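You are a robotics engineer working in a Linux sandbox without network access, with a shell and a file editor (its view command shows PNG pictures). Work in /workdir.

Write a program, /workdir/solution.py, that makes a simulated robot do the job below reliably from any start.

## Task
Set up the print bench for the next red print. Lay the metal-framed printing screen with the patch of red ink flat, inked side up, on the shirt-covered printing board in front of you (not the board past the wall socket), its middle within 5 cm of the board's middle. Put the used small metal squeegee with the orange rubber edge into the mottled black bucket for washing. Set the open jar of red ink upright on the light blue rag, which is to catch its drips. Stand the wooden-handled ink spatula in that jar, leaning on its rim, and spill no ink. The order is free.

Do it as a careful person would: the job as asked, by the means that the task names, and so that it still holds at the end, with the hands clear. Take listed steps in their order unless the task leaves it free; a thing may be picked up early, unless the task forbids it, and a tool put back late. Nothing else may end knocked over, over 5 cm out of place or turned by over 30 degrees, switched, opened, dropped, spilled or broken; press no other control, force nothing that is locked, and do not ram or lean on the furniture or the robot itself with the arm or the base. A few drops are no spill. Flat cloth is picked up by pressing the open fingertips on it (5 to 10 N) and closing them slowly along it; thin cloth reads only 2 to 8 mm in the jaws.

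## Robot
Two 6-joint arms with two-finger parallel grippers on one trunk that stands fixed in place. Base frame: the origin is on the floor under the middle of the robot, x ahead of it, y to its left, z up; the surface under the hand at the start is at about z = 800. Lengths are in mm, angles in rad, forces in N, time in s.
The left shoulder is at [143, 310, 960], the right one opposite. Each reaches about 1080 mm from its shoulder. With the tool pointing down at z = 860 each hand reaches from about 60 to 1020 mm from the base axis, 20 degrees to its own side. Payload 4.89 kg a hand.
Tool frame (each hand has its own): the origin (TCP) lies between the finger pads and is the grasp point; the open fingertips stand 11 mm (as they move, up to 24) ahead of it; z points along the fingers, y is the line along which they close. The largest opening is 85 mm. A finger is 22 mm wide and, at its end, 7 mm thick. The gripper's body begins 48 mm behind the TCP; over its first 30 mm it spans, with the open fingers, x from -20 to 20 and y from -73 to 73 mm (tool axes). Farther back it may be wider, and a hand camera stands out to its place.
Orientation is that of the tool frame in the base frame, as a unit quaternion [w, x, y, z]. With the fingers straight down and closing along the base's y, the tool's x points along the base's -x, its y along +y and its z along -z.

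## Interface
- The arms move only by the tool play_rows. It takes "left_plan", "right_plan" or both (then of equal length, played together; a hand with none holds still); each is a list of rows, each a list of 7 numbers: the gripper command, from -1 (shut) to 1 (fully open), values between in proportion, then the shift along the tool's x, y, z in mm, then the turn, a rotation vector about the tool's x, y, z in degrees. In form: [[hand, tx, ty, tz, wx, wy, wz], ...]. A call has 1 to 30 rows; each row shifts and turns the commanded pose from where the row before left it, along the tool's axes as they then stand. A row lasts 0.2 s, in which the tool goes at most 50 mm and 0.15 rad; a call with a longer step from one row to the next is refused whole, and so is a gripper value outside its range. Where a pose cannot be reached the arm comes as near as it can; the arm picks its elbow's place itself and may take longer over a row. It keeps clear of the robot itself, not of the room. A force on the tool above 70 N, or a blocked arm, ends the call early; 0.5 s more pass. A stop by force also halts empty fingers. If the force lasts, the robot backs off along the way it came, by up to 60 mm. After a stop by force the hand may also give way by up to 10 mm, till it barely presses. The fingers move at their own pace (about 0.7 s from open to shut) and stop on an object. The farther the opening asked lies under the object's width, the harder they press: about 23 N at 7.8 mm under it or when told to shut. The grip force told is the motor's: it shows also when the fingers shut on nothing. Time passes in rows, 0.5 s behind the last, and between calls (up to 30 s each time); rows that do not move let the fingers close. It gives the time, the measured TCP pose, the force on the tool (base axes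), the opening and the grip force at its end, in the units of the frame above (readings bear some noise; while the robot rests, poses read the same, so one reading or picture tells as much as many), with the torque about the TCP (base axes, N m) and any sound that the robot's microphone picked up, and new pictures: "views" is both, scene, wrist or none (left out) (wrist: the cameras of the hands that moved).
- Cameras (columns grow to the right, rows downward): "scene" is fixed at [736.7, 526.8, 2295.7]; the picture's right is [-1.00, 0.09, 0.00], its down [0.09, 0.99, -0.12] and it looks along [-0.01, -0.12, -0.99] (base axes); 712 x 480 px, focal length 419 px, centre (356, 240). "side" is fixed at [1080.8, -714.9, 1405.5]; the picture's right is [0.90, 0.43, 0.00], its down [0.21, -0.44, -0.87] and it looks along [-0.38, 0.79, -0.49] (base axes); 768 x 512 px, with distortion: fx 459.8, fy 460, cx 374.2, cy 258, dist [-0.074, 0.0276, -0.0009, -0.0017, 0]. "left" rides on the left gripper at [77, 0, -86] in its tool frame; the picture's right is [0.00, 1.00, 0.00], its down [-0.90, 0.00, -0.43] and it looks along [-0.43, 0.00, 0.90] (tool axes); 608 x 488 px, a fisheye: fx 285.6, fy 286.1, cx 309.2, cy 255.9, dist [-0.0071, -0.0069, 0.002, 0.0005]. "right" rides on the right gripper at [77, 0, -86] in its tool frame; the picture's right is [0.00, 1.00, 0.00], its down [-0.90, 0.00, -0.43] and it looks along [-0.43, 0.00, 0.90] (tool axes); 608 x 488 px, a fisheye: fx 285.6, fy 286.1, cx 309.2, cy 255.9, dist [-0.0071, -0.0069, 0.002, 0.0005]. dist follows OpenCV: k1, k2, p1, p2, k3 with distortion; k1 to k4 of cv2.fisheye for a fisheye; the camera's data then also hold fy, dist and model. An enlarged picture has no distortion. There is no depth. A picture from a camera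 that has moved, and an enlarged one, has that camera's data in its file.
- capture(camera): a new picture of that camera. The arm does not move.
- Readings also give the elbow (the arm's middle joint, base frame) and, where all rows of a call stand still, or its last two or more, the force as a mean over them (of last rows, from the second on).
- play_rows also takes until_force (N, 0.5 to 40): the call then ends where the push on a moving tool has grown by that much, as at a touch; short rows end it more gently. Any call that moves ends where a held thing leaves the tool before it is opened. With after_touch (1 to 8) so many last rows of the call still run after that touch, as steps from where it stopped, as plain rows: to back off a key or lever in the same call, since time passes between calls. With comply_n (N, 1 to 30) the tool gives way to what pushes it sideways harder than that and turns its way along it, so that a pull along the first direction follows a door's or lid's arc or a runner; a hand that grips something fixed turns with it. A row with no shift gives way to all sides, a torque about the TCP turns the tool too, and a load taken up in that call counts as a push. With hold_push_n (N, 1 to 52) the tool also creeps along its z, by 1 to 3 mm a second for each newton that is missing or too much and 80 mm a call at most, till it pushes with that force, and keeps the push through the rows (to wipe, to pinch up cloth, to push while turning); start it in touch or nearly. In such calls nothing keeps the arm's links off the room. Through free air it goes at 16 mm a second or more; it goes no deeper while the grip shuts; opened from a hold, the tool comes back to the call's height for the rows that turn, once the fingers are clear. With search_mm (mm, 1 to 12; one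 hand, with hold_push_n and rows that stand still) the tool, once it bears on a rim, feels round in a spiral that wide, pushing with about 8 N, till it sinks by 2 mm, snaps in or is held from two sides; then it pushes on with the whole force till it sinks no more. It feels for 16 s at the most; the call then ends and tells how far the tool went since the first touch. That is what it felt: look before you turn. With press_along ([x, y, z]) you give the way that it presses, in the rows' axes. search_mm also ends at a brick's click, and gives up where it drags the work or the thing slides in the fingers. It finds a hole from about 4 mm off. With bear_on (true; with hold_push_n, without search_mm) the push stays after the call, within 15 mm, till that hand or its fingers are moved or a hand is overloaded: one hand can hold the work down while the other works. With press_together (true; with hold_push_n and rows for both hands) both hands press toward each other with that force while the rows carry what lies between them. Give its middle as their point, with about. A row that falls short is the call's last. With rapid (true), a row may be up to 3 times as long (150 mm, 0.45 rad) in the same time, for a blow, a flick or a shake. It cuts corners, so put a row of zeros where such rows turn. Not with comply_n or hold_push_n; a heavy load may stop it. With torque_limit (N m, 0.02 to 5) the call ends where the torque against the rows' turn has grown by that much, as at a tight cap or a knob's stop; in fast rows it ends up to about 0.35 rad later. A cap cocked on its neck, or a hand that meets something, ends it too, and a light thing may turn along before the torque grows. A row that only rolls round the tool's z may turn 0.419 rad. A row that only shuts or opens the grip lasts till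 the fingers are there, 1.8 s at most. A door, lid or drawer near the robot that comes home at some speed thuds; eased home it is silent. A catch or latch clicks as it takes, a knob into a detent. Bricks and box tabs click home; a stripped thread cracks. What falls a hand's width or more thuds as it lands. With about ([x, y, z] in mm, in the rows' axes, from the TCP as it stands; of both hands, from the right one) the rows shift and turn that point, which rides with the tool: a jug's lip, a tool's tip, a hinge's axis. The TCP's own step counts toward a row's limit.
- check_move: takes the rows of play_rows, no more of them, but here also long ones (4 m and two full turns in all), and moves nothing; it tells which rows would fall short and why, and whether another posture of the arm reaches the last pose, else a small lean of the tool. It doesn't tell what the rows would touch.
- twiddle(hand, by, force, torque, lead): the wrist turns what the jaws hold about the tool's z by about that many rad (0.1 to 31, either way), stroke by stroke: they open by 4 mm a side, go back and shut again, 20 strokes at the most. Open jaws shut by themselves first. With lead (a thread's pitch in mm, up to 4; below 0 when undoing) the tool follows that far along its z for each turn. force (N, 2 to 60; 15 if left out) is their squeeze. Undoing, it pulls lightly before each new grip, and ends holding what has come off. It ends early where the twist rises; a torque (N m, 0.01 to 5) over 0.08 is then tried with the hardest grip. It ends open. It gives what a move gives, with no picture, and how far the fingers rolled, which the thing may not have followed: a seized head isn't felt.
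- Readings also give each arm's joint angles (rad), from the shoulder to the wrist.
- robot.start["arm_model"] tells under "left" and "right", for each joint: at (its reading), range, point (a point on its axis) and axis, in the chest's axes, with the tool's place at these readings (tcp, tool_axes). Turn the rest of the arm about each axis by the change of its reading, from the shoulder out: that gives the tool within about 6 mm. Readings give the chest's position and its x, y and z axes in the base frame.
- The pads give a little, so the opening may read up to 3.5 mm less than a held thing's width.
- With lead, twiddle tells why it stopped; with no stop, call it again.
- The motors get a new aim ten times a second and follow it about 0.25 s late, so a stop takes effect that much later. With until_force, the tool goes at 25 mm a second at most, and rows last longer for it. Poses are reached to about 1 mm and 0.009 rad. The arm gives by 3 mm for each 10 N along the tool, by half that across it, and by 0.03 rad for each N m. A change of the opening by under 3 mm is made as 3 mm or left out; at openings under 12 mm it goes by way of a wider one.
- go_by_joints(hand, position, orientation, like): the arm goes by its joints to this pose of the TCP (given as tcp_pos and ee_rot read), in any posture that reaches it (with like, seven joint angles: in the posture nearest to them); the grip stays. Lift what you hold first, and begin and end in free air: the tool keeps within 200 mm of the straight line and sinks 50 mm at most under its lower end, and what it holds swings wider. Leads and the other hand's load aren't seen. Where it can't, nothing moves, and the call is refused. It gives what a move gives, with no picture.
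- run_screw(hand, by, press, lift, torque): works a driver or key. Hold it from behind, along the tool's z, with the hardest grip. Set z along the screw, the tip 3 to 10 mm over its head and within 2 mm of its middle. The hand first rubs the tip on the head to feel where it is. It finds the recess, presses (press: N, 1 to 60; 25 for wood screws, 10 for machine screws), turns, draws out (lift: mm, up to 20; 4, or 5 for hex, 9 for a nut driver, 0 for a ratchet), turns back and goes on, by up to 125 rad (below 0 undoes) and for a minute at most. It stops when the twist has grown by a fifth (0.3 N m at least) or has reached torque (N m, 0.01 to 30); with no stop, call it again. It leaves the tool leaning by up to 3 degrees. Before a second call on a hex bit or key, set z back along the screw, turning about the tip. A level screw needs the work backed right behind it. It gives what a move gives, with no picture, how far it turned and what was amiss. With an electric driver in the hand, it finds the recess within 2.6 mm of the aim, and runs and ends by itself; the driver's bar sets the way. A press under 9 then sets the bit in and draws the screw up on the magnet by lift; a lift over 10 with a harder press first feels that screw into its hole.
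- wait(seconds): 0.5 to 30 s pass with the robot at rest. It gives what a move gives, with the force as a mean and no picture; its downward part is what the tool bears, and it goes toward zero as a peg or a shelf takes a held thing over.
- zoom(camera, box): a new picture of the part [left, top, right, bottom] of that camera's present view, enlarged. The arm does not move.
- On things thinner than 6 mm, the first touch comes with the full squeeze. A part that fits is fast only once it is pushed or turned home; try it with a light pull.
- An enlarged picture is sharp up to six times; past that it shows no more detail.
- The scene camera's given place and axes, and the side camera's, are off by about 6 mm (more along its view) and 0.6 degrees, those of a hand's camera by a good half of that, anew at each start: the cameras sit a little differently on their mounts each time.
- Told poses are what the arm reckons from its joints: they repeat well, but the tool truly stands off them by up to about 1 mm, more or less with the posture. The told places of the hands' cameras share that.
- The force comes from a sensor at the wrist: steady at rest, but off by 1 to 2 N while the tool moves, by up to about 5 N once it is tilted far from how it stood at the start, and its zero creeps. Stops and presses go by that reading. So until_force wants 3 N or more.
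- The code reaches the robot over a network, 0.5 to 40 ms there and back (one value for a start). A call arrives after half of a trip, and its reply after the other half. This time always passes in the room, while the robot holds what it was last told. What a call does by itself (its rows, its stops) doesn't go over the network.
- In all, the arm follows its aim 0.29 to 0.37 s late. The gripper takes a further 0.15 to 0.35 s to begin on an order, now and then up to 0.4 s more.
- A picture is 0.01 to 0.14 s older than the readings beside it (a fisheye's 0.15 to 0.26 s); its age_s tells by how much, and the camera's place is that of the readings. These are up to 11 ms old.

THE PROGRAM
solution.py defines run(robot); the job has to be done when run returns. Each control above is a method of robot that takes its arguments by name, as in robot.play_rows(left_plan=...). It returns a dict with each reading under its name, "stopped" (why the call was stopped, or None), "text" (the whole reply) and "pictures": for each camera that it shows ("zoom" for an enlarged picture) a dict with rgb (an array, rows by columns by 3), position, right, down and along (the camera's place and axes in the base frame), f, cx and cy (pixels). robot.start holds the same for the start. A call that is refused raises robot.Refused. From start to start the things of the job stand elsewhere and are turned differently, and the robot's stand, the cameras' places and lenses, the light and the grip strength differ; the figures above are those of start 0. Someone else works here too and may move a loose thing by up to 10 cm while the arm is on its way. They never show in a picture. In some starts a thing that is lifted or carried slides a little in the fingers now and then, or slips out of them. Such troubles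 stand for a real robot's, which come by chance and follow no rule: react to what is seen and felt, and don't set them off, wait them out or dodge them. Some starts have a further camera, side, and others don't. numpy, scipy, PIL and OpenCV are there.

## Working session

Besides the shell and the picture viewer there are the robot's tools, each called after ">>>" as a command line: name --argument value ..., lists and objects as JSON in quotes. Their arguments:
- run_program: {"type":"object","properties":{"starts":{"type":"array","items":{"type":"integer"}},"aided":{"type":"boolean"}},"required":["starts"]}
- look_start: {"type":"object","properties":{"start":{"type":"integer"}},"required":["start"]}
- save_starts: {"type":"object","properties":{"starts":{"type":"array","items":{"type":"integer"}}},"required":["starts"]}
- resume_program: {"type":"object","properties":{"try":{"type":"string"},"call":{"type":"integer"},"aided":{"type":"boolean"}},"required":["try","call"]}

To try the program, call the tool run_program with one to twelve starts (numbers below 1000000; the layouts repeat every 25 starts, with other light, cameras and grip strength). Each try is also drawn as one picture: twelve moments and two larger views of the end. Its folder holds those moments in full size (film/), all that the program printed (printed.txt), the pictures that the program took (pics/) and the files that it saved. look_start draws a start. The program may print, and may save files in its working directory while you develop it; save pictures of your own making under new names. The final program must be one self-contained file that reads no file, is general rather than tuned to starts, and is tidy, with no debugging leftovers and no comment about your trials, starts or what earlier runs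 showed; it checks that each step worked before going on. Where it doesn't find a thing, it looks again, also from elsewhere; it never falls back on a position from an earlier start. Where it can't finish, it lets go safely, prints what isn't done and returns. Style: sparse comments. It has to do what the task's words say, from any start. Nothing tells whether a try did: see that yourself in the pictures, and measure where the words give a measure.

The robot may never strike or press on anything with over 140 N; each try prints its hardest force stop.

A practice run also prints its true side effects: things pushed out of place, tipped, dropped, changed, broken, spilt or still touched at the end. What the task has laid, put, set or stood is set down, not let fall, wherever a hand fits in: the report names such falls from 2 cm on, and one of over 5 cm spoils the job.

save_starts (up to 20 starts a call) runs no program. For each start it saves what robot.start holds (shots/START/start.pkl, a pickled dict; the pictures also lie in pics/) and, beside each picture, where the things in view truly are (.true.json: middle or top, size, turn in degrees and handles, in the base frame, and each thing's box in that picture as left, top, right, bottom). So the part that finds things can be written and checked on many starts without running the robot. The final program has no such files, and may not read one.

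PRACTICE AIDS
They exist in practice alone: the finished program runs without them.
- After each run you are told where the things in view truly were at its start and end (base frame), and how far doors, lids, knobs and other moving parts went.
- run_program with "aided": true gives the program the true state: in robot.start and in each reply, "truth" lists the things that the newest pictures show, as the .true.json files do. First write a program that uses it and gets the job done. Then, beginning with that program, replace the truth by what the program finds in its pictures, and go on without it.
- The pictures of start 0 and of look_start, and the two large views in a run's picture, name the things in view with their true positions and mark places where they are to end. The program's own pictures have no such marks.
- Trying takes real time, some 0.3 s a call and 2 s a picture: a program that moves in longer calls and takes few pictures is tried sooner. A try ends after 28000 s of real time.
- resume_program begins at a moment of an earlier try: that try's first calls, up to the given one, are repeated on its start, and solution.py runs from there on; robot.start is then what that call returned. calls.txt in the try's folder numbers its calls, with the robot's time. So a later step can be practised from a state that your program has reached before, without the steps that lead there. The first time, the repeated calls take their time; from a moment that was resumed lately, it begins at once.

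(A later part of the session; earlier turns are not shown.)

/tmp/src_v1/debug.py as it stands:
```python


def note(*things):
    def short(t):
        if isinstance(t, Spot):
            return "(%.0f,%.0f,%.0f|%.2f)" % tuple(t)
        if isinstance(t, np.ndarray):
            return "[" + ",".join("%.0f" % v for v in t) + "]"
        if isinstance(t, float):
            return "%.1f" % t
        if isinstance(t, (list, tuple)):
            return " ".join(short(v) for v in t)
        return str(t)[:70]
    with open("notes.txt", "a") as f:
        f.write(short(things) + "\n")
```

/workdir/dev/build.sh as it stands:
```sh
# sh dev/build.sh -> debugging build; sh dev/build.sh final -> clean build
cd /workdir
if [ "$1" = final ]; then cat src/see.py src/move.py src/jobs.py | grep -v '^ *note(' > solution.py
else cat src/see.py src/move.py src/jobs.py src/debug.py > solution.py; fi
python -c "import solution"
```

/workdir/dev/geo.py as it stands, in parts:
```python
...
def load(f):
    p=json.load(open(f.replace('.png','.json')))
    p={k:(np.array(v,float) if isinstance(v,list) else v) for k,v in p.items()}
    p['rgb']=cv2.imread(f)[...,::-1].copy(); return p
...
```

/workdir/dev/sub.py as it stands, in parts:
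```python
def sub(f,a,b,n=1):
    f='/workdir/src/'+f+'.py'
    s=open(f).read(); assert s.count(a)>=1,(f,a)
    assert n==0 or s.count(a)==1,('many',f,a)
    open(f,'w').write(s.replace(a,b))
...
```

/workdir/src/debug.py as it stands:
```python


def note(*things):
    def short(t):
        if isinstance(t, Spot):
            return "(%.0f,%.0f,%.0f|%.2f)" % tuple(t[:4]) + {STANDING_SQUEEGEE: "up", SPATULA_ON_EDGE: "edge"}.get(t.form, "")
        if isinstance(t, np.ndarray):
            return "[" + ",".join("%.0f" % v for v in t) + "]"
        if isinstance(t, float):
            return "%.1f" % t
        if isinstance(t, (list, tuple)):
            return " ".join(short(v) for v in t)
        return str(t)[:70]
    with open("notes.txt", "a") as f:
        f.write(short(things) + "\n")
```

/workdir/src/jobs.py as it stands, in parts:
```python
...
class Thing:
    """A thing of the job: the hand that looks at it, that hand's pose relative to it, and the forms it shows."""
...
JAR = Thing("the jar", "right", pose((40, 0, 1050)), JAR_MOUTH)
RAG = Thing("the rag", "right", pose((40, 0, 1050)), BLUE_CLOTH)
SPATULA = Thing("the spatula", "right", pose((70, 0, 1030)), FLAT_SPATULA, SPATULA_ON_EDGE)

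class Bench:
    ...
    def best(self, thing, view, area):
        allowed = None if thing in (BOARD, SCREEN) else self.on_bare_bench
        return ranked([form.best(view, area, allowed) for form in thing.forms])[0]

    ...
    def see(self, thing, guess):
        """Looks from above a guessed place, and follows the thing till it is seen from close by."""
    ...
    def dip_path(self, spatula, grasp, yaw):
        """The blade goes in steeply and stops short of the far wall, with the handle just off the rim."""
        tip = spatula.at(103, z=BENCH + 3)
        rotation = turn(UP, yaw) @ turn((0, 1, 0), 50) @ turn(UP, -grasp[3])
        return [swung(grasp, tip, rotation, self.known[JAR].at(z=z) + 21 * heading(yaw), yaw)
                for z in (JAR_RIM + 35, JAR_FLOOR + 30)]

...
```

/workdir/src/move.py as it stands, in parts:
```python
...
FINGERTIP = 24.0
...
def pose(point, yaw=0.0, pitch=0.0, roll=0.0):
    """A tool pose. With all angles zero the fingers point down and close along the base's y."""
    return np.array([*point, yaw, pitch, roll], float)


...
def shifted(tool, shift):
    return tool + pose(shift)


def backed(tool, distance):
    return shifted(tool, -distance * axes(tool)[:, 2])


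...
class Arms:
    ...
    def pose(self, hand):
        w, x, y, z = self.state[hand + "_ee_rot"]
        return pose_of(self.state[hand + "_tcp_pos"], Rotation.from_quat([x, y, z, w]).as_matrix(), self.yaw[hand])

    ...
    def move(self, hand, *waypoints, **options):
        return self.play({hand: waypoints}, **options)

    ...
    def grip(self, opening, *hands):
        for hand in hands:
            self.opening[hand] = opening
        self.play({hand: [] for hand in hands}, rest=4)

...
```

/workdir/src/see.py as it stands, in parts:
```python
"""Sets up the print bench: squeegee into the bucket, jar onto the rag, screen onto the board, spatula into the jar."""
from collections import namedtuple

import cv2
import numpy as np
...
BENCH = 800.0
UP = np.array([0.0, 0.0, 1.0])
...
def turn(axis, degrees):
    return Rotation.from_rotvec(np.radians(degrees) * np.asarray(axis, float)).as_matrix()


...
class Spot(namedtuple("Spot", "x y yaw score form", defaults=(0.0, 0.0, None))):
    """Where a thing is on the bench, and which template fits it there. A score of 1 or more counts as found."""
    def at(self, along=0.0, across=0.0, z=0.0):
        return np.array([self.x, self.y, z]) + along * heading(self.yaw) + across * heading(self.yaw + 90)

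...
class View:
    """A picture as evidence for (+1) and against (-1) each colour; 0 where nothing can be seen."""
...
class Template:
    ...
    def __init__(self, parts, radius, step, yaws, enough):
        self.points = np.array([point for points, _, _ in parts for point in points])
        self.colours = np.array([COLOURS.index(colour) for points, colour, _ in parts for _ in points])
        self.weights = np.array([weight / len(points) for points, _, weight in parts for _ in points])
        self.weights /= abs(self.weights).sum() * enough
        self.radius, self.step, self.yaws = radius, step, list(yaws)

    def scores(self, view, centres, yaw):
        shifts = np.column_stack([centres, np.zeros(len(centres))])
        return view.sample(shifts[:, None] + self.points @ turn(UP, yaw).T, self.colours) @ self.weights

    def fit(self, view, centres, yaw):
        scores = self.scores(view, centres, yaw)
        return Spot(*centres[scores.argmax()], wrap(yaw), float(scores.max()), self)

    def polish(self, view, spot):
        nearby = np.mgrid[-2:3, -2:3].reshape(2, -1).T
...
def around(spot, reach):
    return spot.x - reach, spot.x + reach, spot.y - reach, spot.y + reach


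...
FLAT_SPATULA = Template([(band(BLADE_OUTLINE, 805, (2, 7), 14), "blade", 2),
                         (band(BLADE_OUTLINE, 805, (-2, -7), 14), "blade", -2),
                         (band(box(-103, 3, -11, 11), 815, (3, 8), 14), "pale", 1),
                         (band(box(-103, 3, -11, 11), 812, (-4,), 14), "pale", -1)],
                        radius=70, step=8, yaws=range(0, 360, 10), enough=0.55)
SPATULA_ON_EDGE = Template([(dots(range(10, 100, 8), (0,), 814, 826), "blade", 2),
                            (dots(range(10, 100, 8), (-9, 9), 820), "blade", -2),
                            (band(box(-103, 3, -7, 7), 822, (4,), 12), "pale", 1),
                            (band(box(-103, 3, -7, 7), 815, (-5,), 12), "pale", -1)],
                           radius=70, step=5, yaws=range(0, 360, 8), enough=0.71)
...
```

View /workdir/runs/024_start20/film.png

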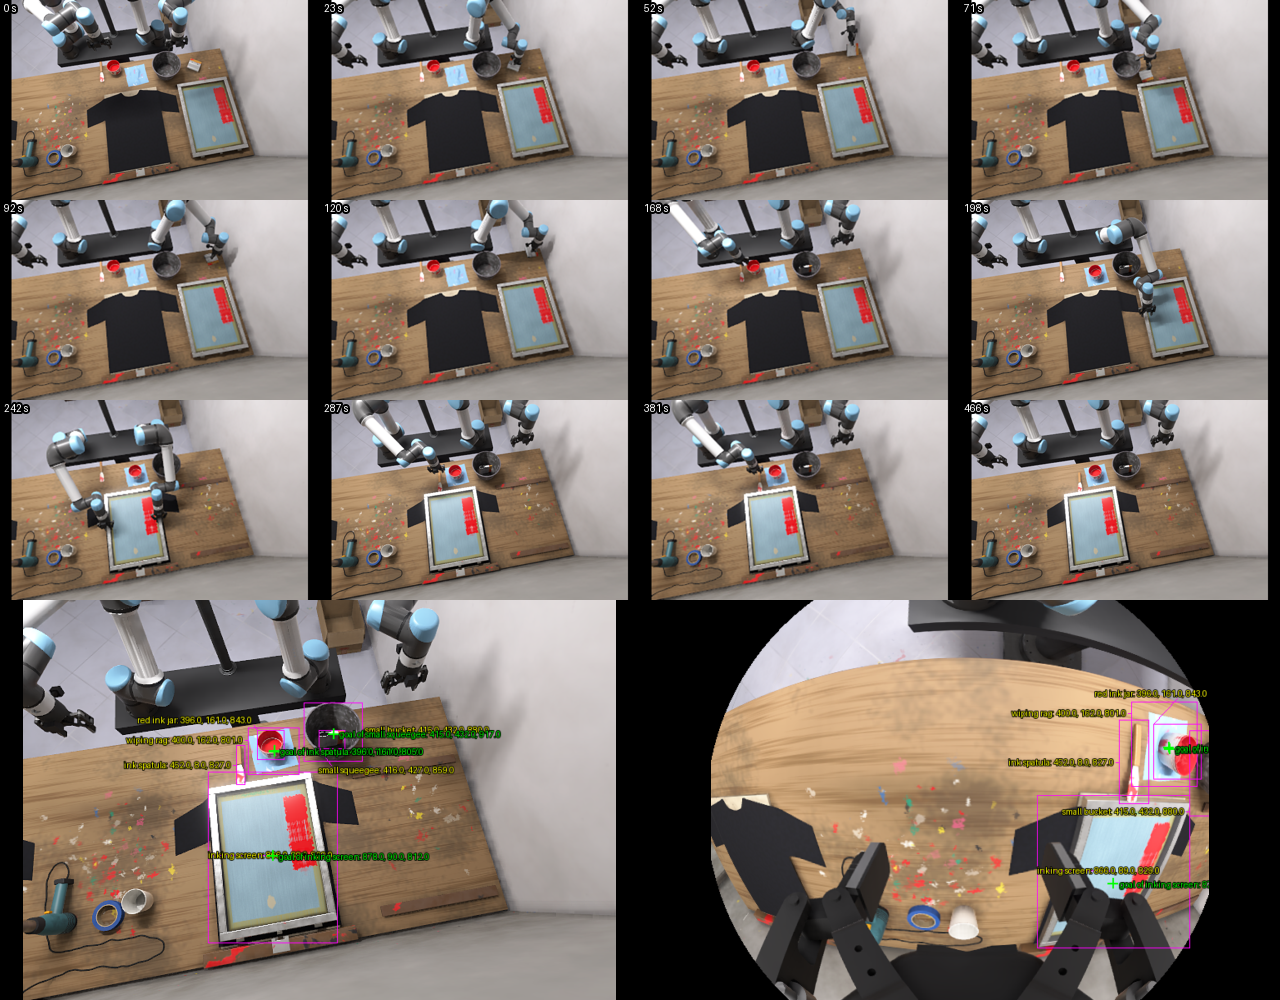

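View /workdir/runs/024_start18/film.png

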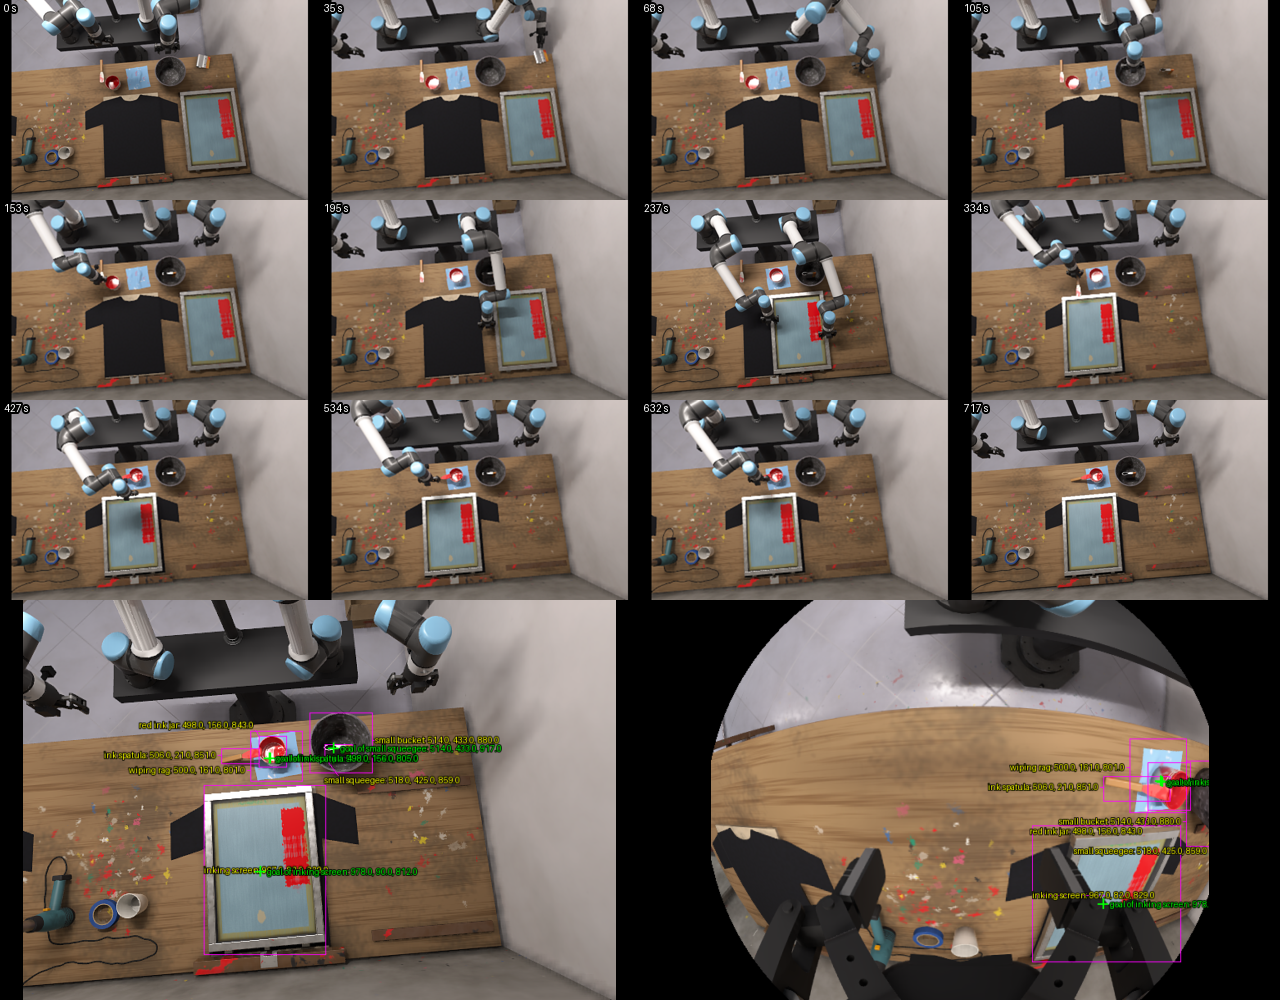

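```bash
cd /workdir && grep -n '' runs/024_start18/calls.txt | sed -n 150,200p | cut -c1-230; ls runs/024_start18/pics | grep png | sed -n 30,60p | tr '\n' ' '; cat dev/mont.py; grep -h dipped runs/02[23]*/notes.txt | tr '\n' ';'
```

```text
150:150 290.5 s play_rows
151:151 294.3 s play_rows
152:152 294.4 s capture
153:153 297.3 s play_rows
154:154 297.4 s capture
155:155 300.3 s play_rows
156:156 300.4 s capture
157:157 304.9 s play_rows
158:158 305.0 s capture
159:159 307.2 s play_rows
160:160 308.8 s play_rows
161:161 310.9 s play_rows
162:162 312.5 s play_rows
163:163 315.4 s play_rows
164:164 315.4 s capture
165:165 318.0 s play_rows
166:166 318.1 s capture
167:167 321.2 s play_rows
168:168 321.2 s capture
169:169 325.9 s play_rows
170:170 325.9 s capture
171:171 328.2 s play_rows
172:172 329.9 s play_rows
173:173 332.0 s play_rows
174:174 334.4 s play_rows
175:175 334.5 s capture
176:176 339.0 s play_rows
177:177 341.9 s play_rows
178:178 343.7 s play_rows
179:179 345.4 s play_rows
180:180 349.7 s play_rows
181:181 349.7 s capture
182:182 351.3 s play_rows
183:183 351.3 s capture
184:184 354.7 s play_rows
185:185 354.7 s capture
186:186 357.4 s play_rows
187:187 357.4 s capture
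188:188 362.2 s play_rows
189:189 362.2 s capture
190:190 370.9 s play_rows
191:191 370.9 s capture
192:192 373.9 s play_rows
193:193 373.9 s capture
194:194 377.1 s play_rows
195:195 377.1 s capture
196:196 379.7 s play_rows
197:197 379.7 s capture
198:198 384.2 s play_rows
199:199 384.3 s capture
200:200 390.4 s play_rows
117_right.png 121_left.png 122_scene.png 124_scene.png 133_left.png 135_left.png 136_scene.png 138_scene.png 152_left.png 153_scene.png 156_scene.png 167_left.png 171_right.png 173_right.png 176_right.png 183_right.png 186_right.png 188_right.png 190_right.png 197_right.png 199_right.png 201_right.png 203_right.png 209_right.png 215_right.png 217_right.png 220_right.png 222_right.png 224_scene.png 226_right.png 228_right.png import sys,cv2,numpy as np
def mont(ims,cols,scale=1.0,labels=None):
    h=max(i.shape[0] for i in ims);w=max(i.shape[1] for i in ims)
    rows=(len(ims)+cols-1)//cols
    M=np.zeros((rows*h,cols*w,3),np.uint8)
    for k,i in enumerate(ims):
        if i.ndim==2: i=cv2.cvtColor(i,cv2.COLOR_GRAY2BGR)
        i=i.copy()
        if labels: cv2.putText(i,str(labels[k]),(4,18),0,0.6,(0,255,255),2)
        M[(k//cols)*h:(k//cols)*h+i.shape[0],(k%cols)*w:(k%cols)*w+i.shape[1]]=i
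    if scale!=1: M=cv2.resize(M,None,fx=scale,fy=scale,interpolation=cv2.INTER_AREA if scale<1 else cv2.INTER_CUBIC)
    return M
if __name__=='__main__':
    out,cols,scale=sys.argv[1],int(sys.argv[2]),float(sys.argv[3])
    fs=sys.argv[4:]
    cv2.imwrite(out,mont([cv2.imread(f) for f in fs],cols,scale,[f.replace('pics/','').replace('.png','')[-22:] for f in fs]))
dipped [1,-1,-8,-0,0,-0] 22.0;dipped [1,-0,-11,-0,0,0] 22.0;dipped [0,-1,-13,0,-0,0] 21.8;dipped [1,-0,-14,-0,0,-0] 22.0;dipped [0,-0,-10,-0,-0,0] 22.0;dipped [0,-0,-5,-0,-0,0] 22.1;dipped [0,-1,-15,0,0,0] 21.8;dipped [1,-1,-14,0,-0,-0] 22.0;dipped [1,-1,-9,-0,-0,0] 22.0;dipped [1,0,-31,0,-0,-0] 22.0;dipped [0,0,-30,0,0,0] 22.1;dipped [-0,-0,-29,-1,0,0] 22.0;dipped [0,0,-20,-0,-0,1] 22.1;dipped [1,1,-27,-0,-0,1] 22.0;dipped [-1,-0,-28,-1,-0,1] 22.1;
```

```bash
cd /workdir && ls runs/024_start18/pics | grep png | sed -n 42,58p | tr '\n' ' '; python dev/mont.py /tmp/m1.png 3 0.85 runs/024_start18/pics/{201,203,209,215}_right.png runs/024_start18/film/07_334s.png; grep -h dipped runs/023*/notes.txt runs/024*/notes.txt; python - <<'E'
import json,glob
t=json.load(open(glob.glob('shots/18/pics/*scene.true.json')[0]))
for x in (t if isinstance(t,list) else t['things']):
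    if 'spat' in x['name'] or 'jar' in x['name']: print(x)
E
```

```text
171_right.png 173_right.png 176_right.png 183_right.png 186_right.png 188_right.png 190_right.png 197_right.png 199_right.png 201_right.png 203_right.png 209_right.png 215_right.png 217_right.png 220_right.png 222_right.png 224_scene.png dipped [1,0,-31,0,-0,-0] 22.0
dipped [0,0,-30,0,0,0] 22.1
dipped [-0,-0,-29,-1,0,0] 22.0
dipped [0,0,-20,-0,-0,1] 22.1
dipped [1,1,-27,-0,-0,1] 22.0
dipped [-1,-0,-28,-1,-0,1] 22.1
dipped [-1,-0,-32,1,-0,-0] 22.0
dipped [9,-34,37,-42,-24,-0] 0.0
dipped [0,-0,-37,0,-0,0] 22.0
dipped [-0,-0,-18,0,-0,-0] 22.0
dipped [17,-63,-6,-78,-44,-0] 0.0
dipped [13,-43,19,-54,-30,0] 0.0
dipped [0,1,-24,0,-0,-0] 21.9
{'name': 'red ink jar', 'centre': [544.0, -41.0, 843.0], 'size': [112.0, 112.0, 85.0], 'yaw': -107.0, 'tilt': 0, 'foot_top_z': [800.0, 885.0], 'box': [225, 181, 262, 217]}
{'name': 'ink spatula', 'centre': [413.0, -150.0, 808.0], 'size': [206.0, 38.0, 16.0], 'yaw': 0.0, 'tilt': 0, 'foot_top_z': [800.0, 816.0], 'box': [212, 143, 223, 198]}
{'name': 'red jar', 'top': [544.0, -41.0, 804.0], 'size': [71.0, 71.0], 'yaw': -107.0}
```

View /tmp/m1.png

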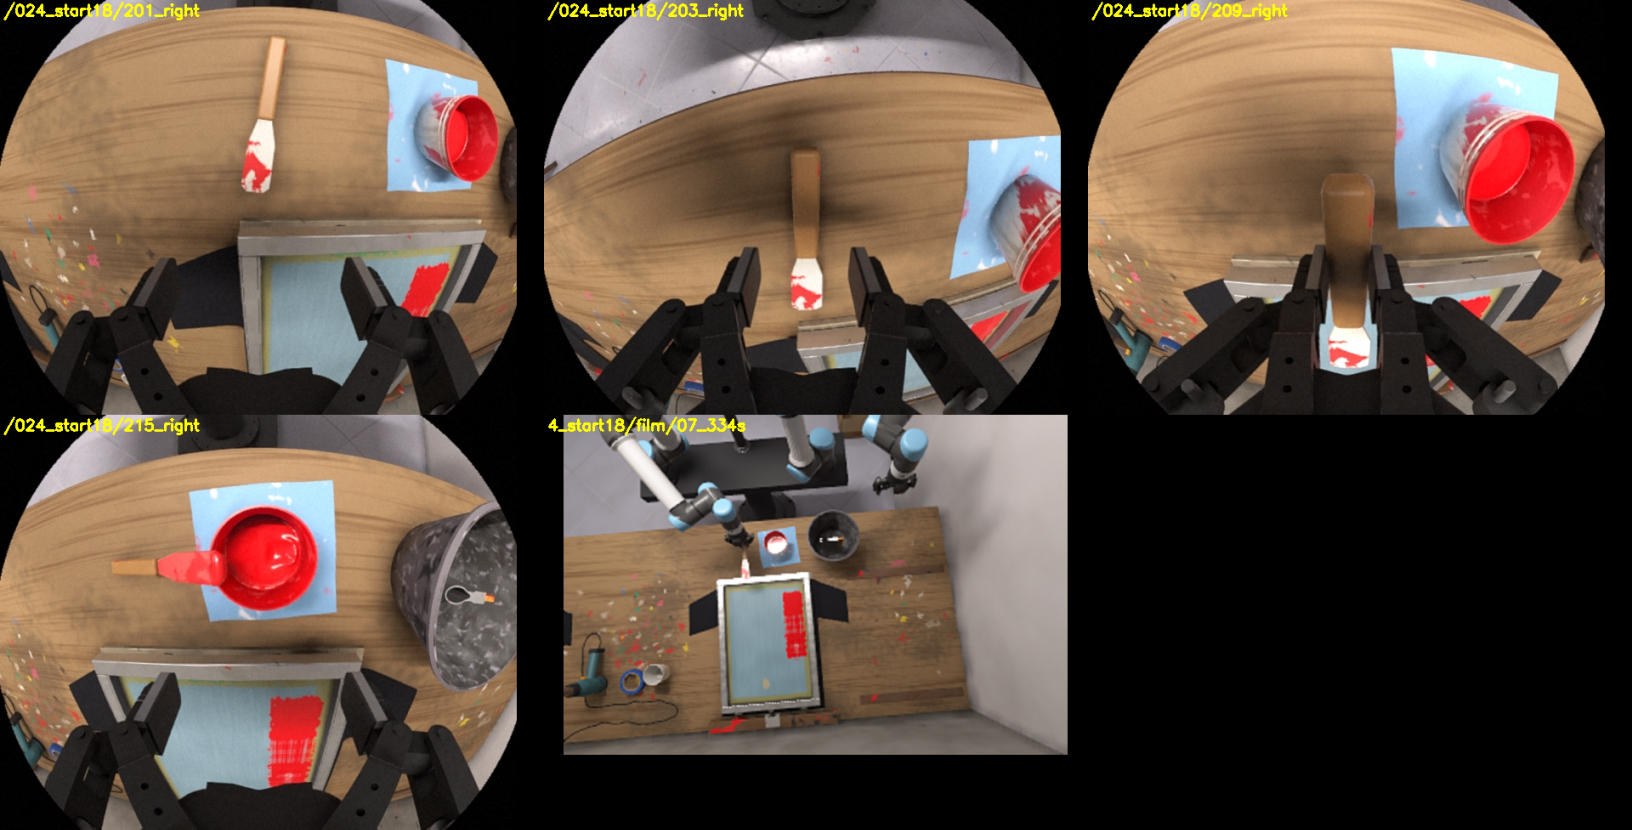

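```bash
cd /workdir && grep -n -A8 "def dip_path" /tmp/src_v1/jobs.py; grep -H -B3 dipped runs/023*/notes.txt | grep -E 'jar \(|dipped' | cut -c1-140
cat > dev/d1.py <<'E'

def truth(robot, hand="right"):
    T = {t["name"]: t for t in robot.capture(camera="scene")["truth"]}
    T.update({t["name"]: t for t in robot.capture(camera=hand)["truth"]})
    s, j = T.get("ink spatula", {}), T.get("red ink jar", {})
    return s.get("centre"), s.get("yaw"), s.get("tilt"), s.get("foot_top_z"), "jar", j.get("centre"), j.get("tilt")

def run(robot):
    b = Bench(robot); arms = b.arms
    arms.opening["right"] = 0.0
    b.known[JAR] = Spot(497.6, 154.0)
    spatula = Spot(503, -109, -9)
    grasp = backed(pose(spatula.at(-55, z=BENCH + 2.5 + 11 * np.sin(np.radians(10))), -9, -10), FINGERTIP)
    print(arms.pose("right").round(1), truth(robot))
    path = b.dip_path(spatula, grasp, 90)
    arms.move("right", path[0], step=22); print(arms.pose("right").round(1), truth(robot))
    arms.move("right", path[1], step=22); print(arms.pose("right").round(1), arms.state["right_wrist_force"], truth(robot))
    for k in range(9):
        arms.move("right", shifted(arms.pose("right"), -4 * UP), step=2, rest=2)
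        print((arms.pose("right") - path[1]).round(1), arms.state["right_wrist_force"], arms.state["right_wrist_torque"], truth(robot))
    arms.grip(42, "right"); print(truth(robot))
    arms.move("right", backed(arms.pose("right"), 50), step=12); print(truth(robot))
E
cat src/see.py src/move.py src/jobs.py src/debug.py dev/d1.py > solution.py
```

```text
404:    def dip_path(self, jar, tip, pitch):
405-        """The blade goes in steeply and stops short of the far wall, with the handle just off the rim."""
406-        for yaw in (-40, -10, -70, 20, -100, 60):
407-            path = []
408-            for height in (JAR_RIM + 20, JAR_FLOOR + 12):
409-                tool = pose(jar.at(z=height) + 26 * heading(yaw), yaw, pitch + 47)
410-                path.append(shifted(tool, -axes(tool) @ tip))
411-            handle_end = Spot(*(jar.at() - 115 * heading(yaw))[:2])
412-            clear = BUCKET not in self.known or handle_end.gap(self.known[BUCKET]) > BUCKET_RADIUS + 30
runs/023_start58/notes.txt-jar (503,218,0|1.44) 22.0 [404,-163,829,-0,-24,0] 90
runs/023_start58/notes.txt:dipped [1,0,-31,0,-0,-0] 22.0
runs/023_start60/notes.txt-jar (494,156,0|1.55) 22.1 [352,-151,828,1,-10,0] 90
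runs/023_start60/notes.txt:dipped [0,0,-30,0,0,0] 22.1
runs/023_start63/notes.txt-jar (463,209,0|2.05) 22.0 [308,-98,829,-1,-17,0] 90
runs/023_start63/notes.txt:dipped [-0,-0,-29,-1,0,0] 22.0
runs/023_start64/notes.txt-jar (407,-37,0|1.87) 22.1 [269,-346,829,-1,20,0] 90
runs/023_start64/notes.txt:dipped [0,0,-20,-0,-0,1] 22.1
runs/023_start65/notes.txt-jar (386,55,0|1.69) 22.0 [256,-250,828,-1,10,0] 90
runs/023_start65/notes.txt:dipped [1,1,-27,-0,-0,1] 22.0
runs/023_start66/notes.txt-jar (506,111,0|1.72) 22.1 [362,-200,826,-1,0,0] 90
runs/023_start66/notes.txt:dipped [-1,-0,-28,-1,-0,1] 22.1
```

>>> resume_program --try "024_start18" --call 175 --aided true

```text
start 18: the program ran to its end; ended at 358 s after 41 calls; force stops 0; side effects: none; picture: runs/025_start18/film.png
truly, at the start (base frame, mm): inking screen middle [981.0, 730.0, 827.0], turned -90.0 degrees; left platen top [978.0, 90.0, 812.0], turned -90.0 degrees; small squeegee middle [406.0, 737.0, 810.0], turned -16.0 degrees; small bucket middle [514.0, 433.0, 880.0], turned -80.0 degrees; red ink jar middle [544.0, -41.0, 843.0], turned -107.0 degrees; wiping rag middle [500.0, 161.0, 802.0], its own corners [[395.0, 248.0, 800.0], [410.0, 57.0, 800.0], [601.0, 76.0, 800.0], [585.0, 265.0, 800.0]], 96% lying open; ink spatula middle [413.0, -150.0, 808.0], turned 0.0 degrees; red jar top [544.0, -41.0, 804.0], turned -107.0 degrees
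truly, at the end (base frame, mm): inking screen middle [967.0, 82.0, 829.0], turned -90.0 degrees; left platen top [978.0, 90.0, 812.0], turned -90.0 degrees; small squeegee middle [518.0, 425.0, 859.0], turned -13.0 degrees; small bucket middle [514.0, 433.0, 880.0], turned -80.0 degrees; red ink jar middle [498.0, 155.0, 843.0], turned -105.0 degrees; wiping rag middle [500.0, 161.0, 801.0], its own corners [[394.0, 250.0, 800.0], [409.0, 56.0, 800.0], [603.0, 75.0, 800.0], [587.0, 268.0, 800.0]], 99% lying open; ink spatula middle [498.0, 124.0, 878.0], turned 90.0 degrees; red jar top [498.0, 155.0, 805.0], turned -105.0 degrees
[ 5.182e+02  1.900e+01  9.502e+02 -2.000e-01 -1.020e+01 -1.000e-01] ([576.0, 18.0, 931.0], 0.0, 1, [922.0, 940.0], 'jar', [498.0, 156.0, 843.0], 0)
[ 4.9690e+02  9.0800e+01  1.0603e+03  9.0100e+01  4.0400e+01 -3.0000e-01] ([497.0, 108.0, 1000.0], 90.0, 54, [912.0, 1089.0], 'jar', [498.0, 156.0, 843.0], 0)
[4.980e+02 9.000e+01 9.734e+02 9.010e+01 3.990e+01 4.000e-01] [0.4, -0.5, 0.0] ([499.0, 108.0, 914.0], 90.0, 54, [826.0, 1002.0], 'jar', [498.0, 156.0, 843.0], 0)
[ 0.3  0.1 -4.7  0.1 -0.1  0.4] [0.2, 0.2, -0.3] [-0.06, 0.0, 0.0] ([499.0, 108.0, 910.0], 90.0, 54, [822.0, 998.0], 'jar', [498.0, 156.0, 843.0], 0)
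[ 0.5  0.1 -8.8  0.1 -0.1  0.4] [0.1, -0.3, -0.3] [0.03, -0.01, 0.01] ([499.0, 108.0, 906.0], 90.0, 54, [818.0, 994.0], 'jar', [498.0, 156.0, 843.0], 0)
[  0.6  -0.1 -12.    0.1  -0.1   0.4] [0.8, -0.1, -0.4] [-0.02, 0.08, -0.04] ([499.0, 108.0, 903.0], 90.0, 54, [815.0, 990.0], 'jar', [498.0, 156.0, 843.0], 0)
[  0.5  -0.  -16.4   0.1  -0.1   0.4] [0.3, 0.2, -0.7] [-0.1, 0.03, 0.0] ([499.0, 108.0, 898.0], 90.0, 54, [811.0, 986.0], 'jar', [498.0, 156.0, 843.0], 0)
[  0.6  -0.  -20.4   0.   -0.2   0.4] [0.6, 0.3, 0.4] [0.07, 0.04, 0.0] ([499.0, 108.0, 895.0], 90.0, 54, [807.0, 982.0], 'jar', [498.0, 156.0, 844.0], 0)
[  0.4   0.7 -23.8   0.   -0.2   0.4] [0.1, 0.5, 0.0] [-0.02, -0.01, 0.02] ([499.0, 108.0, 891.0], 90.0, 54, [803.0, 979.0], 'jar', [498.0, 154.0, 844.0], 1)
[  0.2   1.2 -26.8   0.1  -0.3   0.3] [0.3, 0.7, 3.2] [0.17, 0.07, 0.01] ([499.0, 110.0, 888.0], 90.0, 53, [801.0, 975.0], 'jar', [498.0, 153.0, 843.0], 0)
[  0.7   1.3 -29.4   0.1  -0.8   0.4] [0.7, 0.6, 6.7] [0.35, 0.14, -0.04] ([499.0, 111.0, 887.0], 90.0, 51, [801.0, 972.0], 'jar', [498.0, 153.0, 843.0], 0)
[  1.    1.8 -32.8   0.1  -0.8   0.4] [0.0, 1.1, 6.9] [0.35, 0.07, 0.04] ([499.0, 113.0, 884.0], 90.0, 49, [801.0, 968.0], 'jar', [498.0, 153.0, 843.0], 0)
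([498.0, 124.0, 878.0], 91.0, 44, [800.0, 955.0], 'jar', [498.0, 155.0, 843.0], 0)
([498.0, 124.0, 878.0], 90.0, 44, [800.0, 955.0], 'jar', [498.0, 155.0, 843.0], 0)
```

```bash
cd /workdir && grep -H "held thing left" runs/0*/notes.txt | sed 's/notes.txt//; s/runs.//' | cut -c1-70; ls runs | wc -l; grep -l "held thing left" runs/0*/printed.txt
```

```text
015_start51/:STOP left [457,907,986,90,-0,25] 0.0 left hand): the held
015_start51/:STOP left [499,858,1121,90,-0,-0] 0.0 (left hand): the he
015_start51/:STOP left [497,804,1121,90,-0,0] 0.0 (left hand): the hel
015_start51/:STOP right [537,-308,910,-0,0,-6] 0.0 right hand): the he
015_start51/:STOP right [540,-316,910,0,-0,-6] 0.0 right hand): the he
015_start64/:STOP left [377,697,1040,90,-0,15] 0.0 (left hand): the he
019_start51/:STOP left [492,891,988,90,0,-0] 0.0 left hand): the held 
022_start58/:STOP right [466,-60,942,0,-0,0] 0.0 right hand): the held
022_start60/:STOP left [496,744,967,90,0,-0] 0.0 (left hand): the held
022_start60/:STOP left [952,397,865,1,-30,3] 0.0 left hand): the held 
022_start60/:STOP right [435,-151,921,0,0,-0] 0.0 right hand): the hel
022_start61/:STOP left [989,248,870,0,-30,-0] 0.0 right [918,-176,870,
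022_start63/:STOP left [449,685,1016,90,0,0] 0.0 (left hand): the held
022_start63/:STOP left [976,470,866,-0,-30,-0] 0.0 right [847,51,866,1
023_start66/:STOP left [496,824,968,90,-0,0] 0.0 (left hand): the held
023_start66/:STOP left [477,832,960,90,-0,9] 0.0 left hand): the held 
024_start18/:STOP left [949,368,864,1,-30,3] 0.0 left hand): the held 
024_start18/:STOP right [473,-54,902,-0,-10,0] 0.0 right hand): the he
024_start21/:STOP right [464,-213,925,0,0,-5] 0.0 right hand): the hel
024_start21/:STOP right [433,-80,896,9,-10,0] 0.0 right hand): the hel
024_start23/:STOP left [519,498,1101,90,0,0] 0.0 (left hand): the held
024_start23/:STOP right [475,0,925,-0,0,-5] 0.0 right hand): the held 
024_start23/:STOP right [483,54,925,-24,-17,-0] 0.0 right hand): the h
024_start9/:STOP left [947,330,865,1,-30,4] 0.0 left hand): the held t
65
runs/007_start1/printed.txt
runs/008_start0/printed.txt
runs/010_start0/printed.txt
runs/012_start19/printed.txt
runs/012_start4/printed.txt
runs/019_start51/printed.txt
```

```bash
cd /workdir && sed -n 26,34p runs/024_start17/notes.txt | cut -c1-120; ls runs/024_start17/pics | grep png | sed -n 14,26p | tr '\n' ' '; sed -n 38,50p runs/024_start23/notes.txt | cut -c1-120;  sed -n 86,120p runs/024_start23/notes.txt | cut -c1-120
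```

```text
SEE squeegee (334,845,19|1.34)
corner (308,948,0|2.65)
drag [333,849,842,101,0,0] [329,860,842,79,0,0] 36.4
STOP left [333,850,842,101,0,0] 0.0 left hand): the force on the tool changed by as much as was asked; the
SEE squeegee (331,853,11|1.32)
corner (308,948,0|2.46)
DROP squeegee [378,852,932,90,0,37] -> [383,863,856] 4.0 tilt 76 [799,913]
SEE bucket (467,457,0|2.44)
rubber 0
056_left.png 058_left.png 061_left.png 071_left.png 081_left.png 090_scene.png 091_left.png 095_left.png 097_left.png 099_left.png 107_scene.png 108_left.png 111_left.png drag [376,921,842,99,0,0] [372,917,842,81,0,0] 32.1
STOP left [376,920,842,99,0,0] 0.0 left hand): the force on the tool changed by as much as was asked; the
SEE squeegee (374,916,15|1.32)
corner (351,1005,0|2.54)
drag [373,920,842,99,0,0] [372,917,842,81,0,0] 33.0
STOP left [374,920,842,99,-0,-0] 0.0 left hand): the force on the tool changed by as much as was asked; the
SEE squeegee (373,920,15|1.30)
corner (351,1005,0|2.56)
drag [372,924,842,98,0,0] [372,917,842,82,0,0] 29.0
STOP left [371,924,842,99,0,0] 0.0 left hand): the force on the tool changed by as much as was asked; the
SEE squeegee (372,911,11|1.31)
corner (351,1005,0|2.56)
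DROP squeegee [496,871,968,90,0,0] -> [487,895,855] -15.0 tilt 90 [800,910]
SEE screen (981,735,-0|2.02)
screen? (981,735,-0|2.02) (1004,720,0|1.94) (1002,721,0|1.79)
bars [949,107,844,0,-31,1] 30.0
SEE screen (974,322,1|1.87)
skew 85 783.9
screen? (974,322,1|1.87) (996,308,-1|1.84) (996,306,1|1.64)
bars [1049,303,845,-0,-30,-0] 30.0 [878,-116,845,-0,-30,0] 30.0
SEE screen (966,97,0|1.88)
SEE jar (499,155,0|2.21)
leaning (492,154,11|0.53)
SEE spatula (413,-152,-0|1.51)
last (415,-152,0|1.26)
DROP  spatula [373,-132,859,-0,-10,0] -> [412,-158,808] -10.0 tilt 0 [800,816]
SEE jar (499,155,0|2.20)
leaning (492,154,13|0.53)
SEE spatula (412,-161,-10|1.41)
last (416,-160,-10|1.28)
DROP  spatula [482,-18,927,-2,-10,0] -> [539,32,808] -23.0 tilt 179 [799,817]
SEE jar (499,155,0|2.21)
leaning (493,152,24|0.53)
MISS spatula (483,-18,0|0.00) (540,29,-23|1.42)
SEE spatula (539,30,-24|1.49)
last (541,29,-23|1.32)
short right [482,57,862,-24,-10,-2] [481,55,853,-24,-10,0] None
short right [482,56,862,-24,-10,-2] [481,55,853,-24,-10,0] None
TROUBLE the right hand did not get where it was sent
SEE jar (503,159,0|2.19)
leaning (497,156,26|0.53)
SEE spatula (539,30,-24|1.55)
last (541,29,-23|1.37)
short right [482,57,862,-24,-10,-2] [481,56,853,-24,-10,0] None
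short right [482,56,862,-24,-10,-2] [481,56,853,-24,-10,0] None
TROUBLE the right hand did not get where it was sent
SEE jar (506,161,0|2.19)
leaning (499,160,6|0.52)
```

```bash
cd /workdir && cp -r src /tmp/src_v2 && cat dev/sub.py && cd dev && python - <<'E'
from sub import *
S='/workdir/src/see.py'; J='/workdir/src/jobs.py'
sub(S,'''        self.radius, self.step, self.yaws = radius, step, list(yaws)

''','''        self.radius, self.step, self.yaws = radius, step, list(yaws)
        self.slope = 0.0

    def propped(self, slope):
        """The same thing with its front end resting on something higher."""
        form = copy(self)
        heel = np.array([self.points[:, 0].min(), 0, BENCH])
        form.points, form.slope = heel + (self.points - heel) @ turn((0, 1, 0), -slope).T, slope
        return form

''')
sub(S,'from collections import namedtuple\n','from collections import namedtuple\nfrom copy import copy\n')
sub(J,'''SPATULA = Thing("the spatula", "right", pose((70, 0, 1030)), FLAT_SPATULA, SPATULA_ON_EDGE)''',
'''SPATULA = Thing("the spatula", "right", pose((70, 0, 1030)), FLAT_SPATULA, SPATULA_ON_EDGE,
                FLAT_SPATULA.propped(13), FLAT_SPATULA.propped(25))''')
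E
cd /workdir; cat > dev/tform.py <<'E'
import sys,glob,json,re,os
sys.path.insert(0,'/workdir')
import numpy as np,cv2
import solution as S
def load(p):
    j=json.load(open(p.replace('.png','.json')))
    j['rgb']=cv2.imread(p)[...,::-1].copy()
    return j
if __name__=='__main__':
  for d in sys.argv[1:]:
    notes=open(d+'/notes.txt').read()
    spots={(int(a)//15*15,int(b)//15*15) for a,b in re.findall(r'(?:SEE spatula|MISS spatula \S+) \((-?\d+),(-?\d+),',notes)}
    n=0
    for p in sorted(glob.glob(d+'/pics/*_right.png')):
        pic=load(p); pos=pic['position']
        if pos[2]>1125 or pos[2]<960: continue
        near=[s for s in spots if abs(s[1]-pos[1])<45 and -20<s[0]-pos[0]+20<200]
        if not near: continue
        v=S.View(pic)
        r=[f.best(v,S.around(S.Spot(*near[0]),60)) for f in S.SPATULA.forms]
        if max(x.score for x in r)<0.9: continue
        print(p[5:].replace('/pics',''),'z%d'%pos[2],' '.join('(%.0f,%.0f,%.0f|%.2f)'%x[:4] for x in r), 'WIN',np.argmax([x.score for x in r]))
        n+=1
        if n>=int(os.environ.get('N',6)): break
E
sh dev/build.sh; head -c 600 runs/024_start18/pics/201_right.json; echo; N=7 python dev/tform.py runs/024_start{18,20,21,24} ; N=2 python dev/tform.py runs/023_start* runs/022_start*
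```

```text
def sub(f,a,b,n=1):
    f='/workdir/src/'+f+'.py'
    s=open(f).read(); assert s.count(a)>=1,(f,a)
    assert n==0 or s.count(a)==1,('many',f,a)
    open(f,'w').write(s.replace(a,b))
def cut(f,a,b,new):
    f='/workdir/src/'+f+'.py'
    s=open(f).read(); i=s.index(a); j=s.index(b,i) if b else len(s)
    open(f,'w').write(s[:i]+new+s[j:])
{"position": [496.1, -111.1, 1116.0], "right": [-0.0001, 1.0, -0.0052], "down": [0.904, 0.0023, 0.4276], "along": [0.4276, -0.0047, -0.904], "f": 285.6, "cx": 309.2, "cy": 255.9, "fy": 286.1, "dist": [-0.0071, -0.0069, 0.002, 0.0005], "model": "fisheye", "age_s": 0.194}
024_start18/173_right.png z1117 (413,-153,-1|1.51) (350,-142,91|0.84) WIN 0
024_start18/176_right.png z982 (421,-152,0|1.36) (411,-156,-8|0.53) WIN 0
024_start18/186_right.png z1116 (484,-140,0|1.45) (354,-130,-95|0.72) WIN 0
024_start18/190_right.png z982 (490,-139,0|1.26) (339,-208,-92|0.60) WIN 0
024_start18/201_right.png z1116 (610,-128,170|0.92) (673,-125,93|0.52) WIN 0
024_start18/203_right.png z983 (510,-110,-8|1.40) (499,-114,-13|0.54) WIN 0
024_start18/220_right.png z1115 (503,27,92|0.90) (514,24,81|0.57) WIN 0
024_start20/175_right.png z1115 (312,-149,-0|1.55) (254,-135,-95|0.71) WIN 0
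024_start20/177_right.png z996 (315,-149,-0|1.38) (301,-145,4|0.55) WIN 0
024_start20/185_right.png z1035 (467,7,-4|0.93) (469,-0,-9|0.70) WIN 0
024_start20/190_right.png z1115 (456,7,-1|1.18) (462,5,175|0.85) WIN 0
024_start20/194_right.png z1116 (450,9,-1|1.16) (459,2,-7|0.73) WIN 0
024_start20/199_right.png z1115 (454,8,-1|1.16) (459,2,-7|0.75) WIN 0
024_start20/203_right.png z1115 (454,9,-1|1.11) (508,20,-172|0.68) WIN 0
024_start21/264_right.png z1115 (363,-146,1|1.56) (360,-150,-6|0.77) WIN 0
024_start21/267_right.png z983 (372,-147,1|1.29) (362,-152,-5|0.54) WIN 0
024_start21/281_right.png z1115 (445,-69,20|1.52) (448,-74,16|0.81) WIN 0
024_start21/293_right.png z1116 (450,-162,16|1.15) (483,-140,27|0.50) WIN 0
024_start21/295_right.png z1115 (456,-161,19|1.53) (447,-170,15|0.79) WIN 0
024_start21/306_right.png z1115 (471,-121,8|1.48) (470,-124,3|0.77) WIN 0
024_start21/308_right.png z1116 (470,-121,9|1.52) (471,-125,3|0.79) WIN 0
024_start24/125_right.png z1024 (365,-198,-1|1.34) (476,-179,-175|0.46) WIN 0
024_start24/177_right.png z1116 (365,-200,1|1.57) (364,-194,6|0.72) WIN 0
024_start24/180_right.png z997 (370,-199,0|1.37) (337,-204,-6|0.55) WIN 0
024_start24/192_right.png z1115 (367,-201,2|1.54) (365,-193,6|0.72) WIN 0
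024_start24/194_right.png z997 (370,-199,1|1.37) (343,-204,-4|0.55) WIN 0
024_start24/206_right.png z1116 (435,-129,0|1.49) (435,-135,-3|0.79) WIN 0
024_start24/209_right.png z997 (439,-129,1|1.52) (435,-136,-2|0.60) WIN 0
023_start58/146_right.png z1116 (412,-99,0|1.54) (409,-95,7|0.77) WIN 0
023_start58/160_right.png z1116 (471,-165,0|1.48) (457,-158,6|0.76) WIN 0
023_start60/116_right.png z1116 (411,-151,1|1.57) (409,-154,-6|0.76) WIN 0
023_start60/119_right.png z983 (421,-150,1|1.42) (411,-145,6|0.56) WIN 0
023_start63/115_right.png z1113 (370,-99,-1|1.54) (312,-97,-95|0.72) WIN 0
023_start63/118_right.png z969 (373,-99,-0|1.29) (366,-105,-5|0.57) WIN 0
023_start64/125_right.png z1116 (317,-347,-1|1.52) (316,-342,4|0.72) WIN 0
023_start64/128_right.png z1015 (317,-348,-1|1.38) (253,-353,-95|0.66) WIN 0
023_start65/134_right.png z1113 (306,-251,-1|1.54) (304,-255,-7|0.74) WIN 0
023_start65/136_right.png z1010 (309,-252,-0|1.35) (290,-257,-4|0.60) WIN 0
023_start66/176_right.png z1116 (417,-200,-0|1.56) (414,-205,-6|0.75) WIN 0
023_start66/179_right.png z996 (425,-200,-0|1.37) (405,-207,-5|0.55) WIN 0
022_start52/110_right.png z1114 (365,-149,0|1.57) (362,-145,7|0.75) WIN 0
022_start52/112_right.png z998 (369,-148,0|1.37) (337,-152,-4|0.54) WIN 0
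022_start54/111_right.png z1117 (411,-151,-0|1.51) (412,-154,-6|0.75) WIN 0
022_start54/113_right.png z997 (409,-151,-0|1.29) (398,-155,-5|0.57) WIN 0
022_start55/119_right.png z1115 (414,-201,-1|1.54) (412,-206,-5|0.76) WIN 0
022_start55/121_right.png z998 (414,-203,-0|1.30) (384,-205,-6|0.53) WIN 0
022_start56/111_right.png z1117 (365,-152,-1|1.55) (364,-150,5|0.74) WIN 0
022_start56/113_right.png z997 (364,-152,-1|1.36) (334,-157,-6|0.56) WIN 0
022_start58/134_right.png z1114 (413,-99,0|1.53) (408,-95,7|0.77) WIN 0
022_start58/136_right.png z997 (400,-98,0|0.96) (319,-190,-85|0.61) WIN 0
022_start59/112_right.png z1116 (409,-149,-0|1.53) (406,-153,-7|0.73) WIN 0
022_start59/114_right.png z998 (415,-150,0|1.15) (396,-157,-6|0.58) WIN 0
022_start60/270_right.png z1116 (411,-150,0|1.56) (408,-155,-6|0.76) WIN 0
022_start60/272_right.png z996 (420,-150,-0|1.43) (415,-145,7|0.53) WIN 0
022_start61/111_right.png z1116 (417,-201,0|1.54) (414,-205,-6|0.75) WIN 0
022_start61/113_right.png z996 (422,-200,0|1.28) (403,-206,-5|0.54) WIN 0
022_start62/120_right.png z1115 (413,-103,0|1.49) (351,-114,-95|0.74) WIN 0
022_start62/123_right.png z998 (421,-103,-0|1.39) (395,-107,-6|0.57) WIN 0
022_start63/253_right.png z1116 (369,-99,-0|1.55) (369,-103,-6|0.73) WIN 0
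022_start63/255_right.png z996 (368,-99,-0|1.38) (355,-94,5|0.59) WIN 0Traceback (most recent call last):
  File "<stdin>", line 3, in <module>
  File "/workdir/dev/sub.py", line 3, in sub
    s=open(f).read(); assert s.count(a)>=1,(f,a)
      ~~~~^^^
FileNotFoundError: [Errno 2] No such file or directory: '/workdir/src//workdir/src/see.py.py'
```

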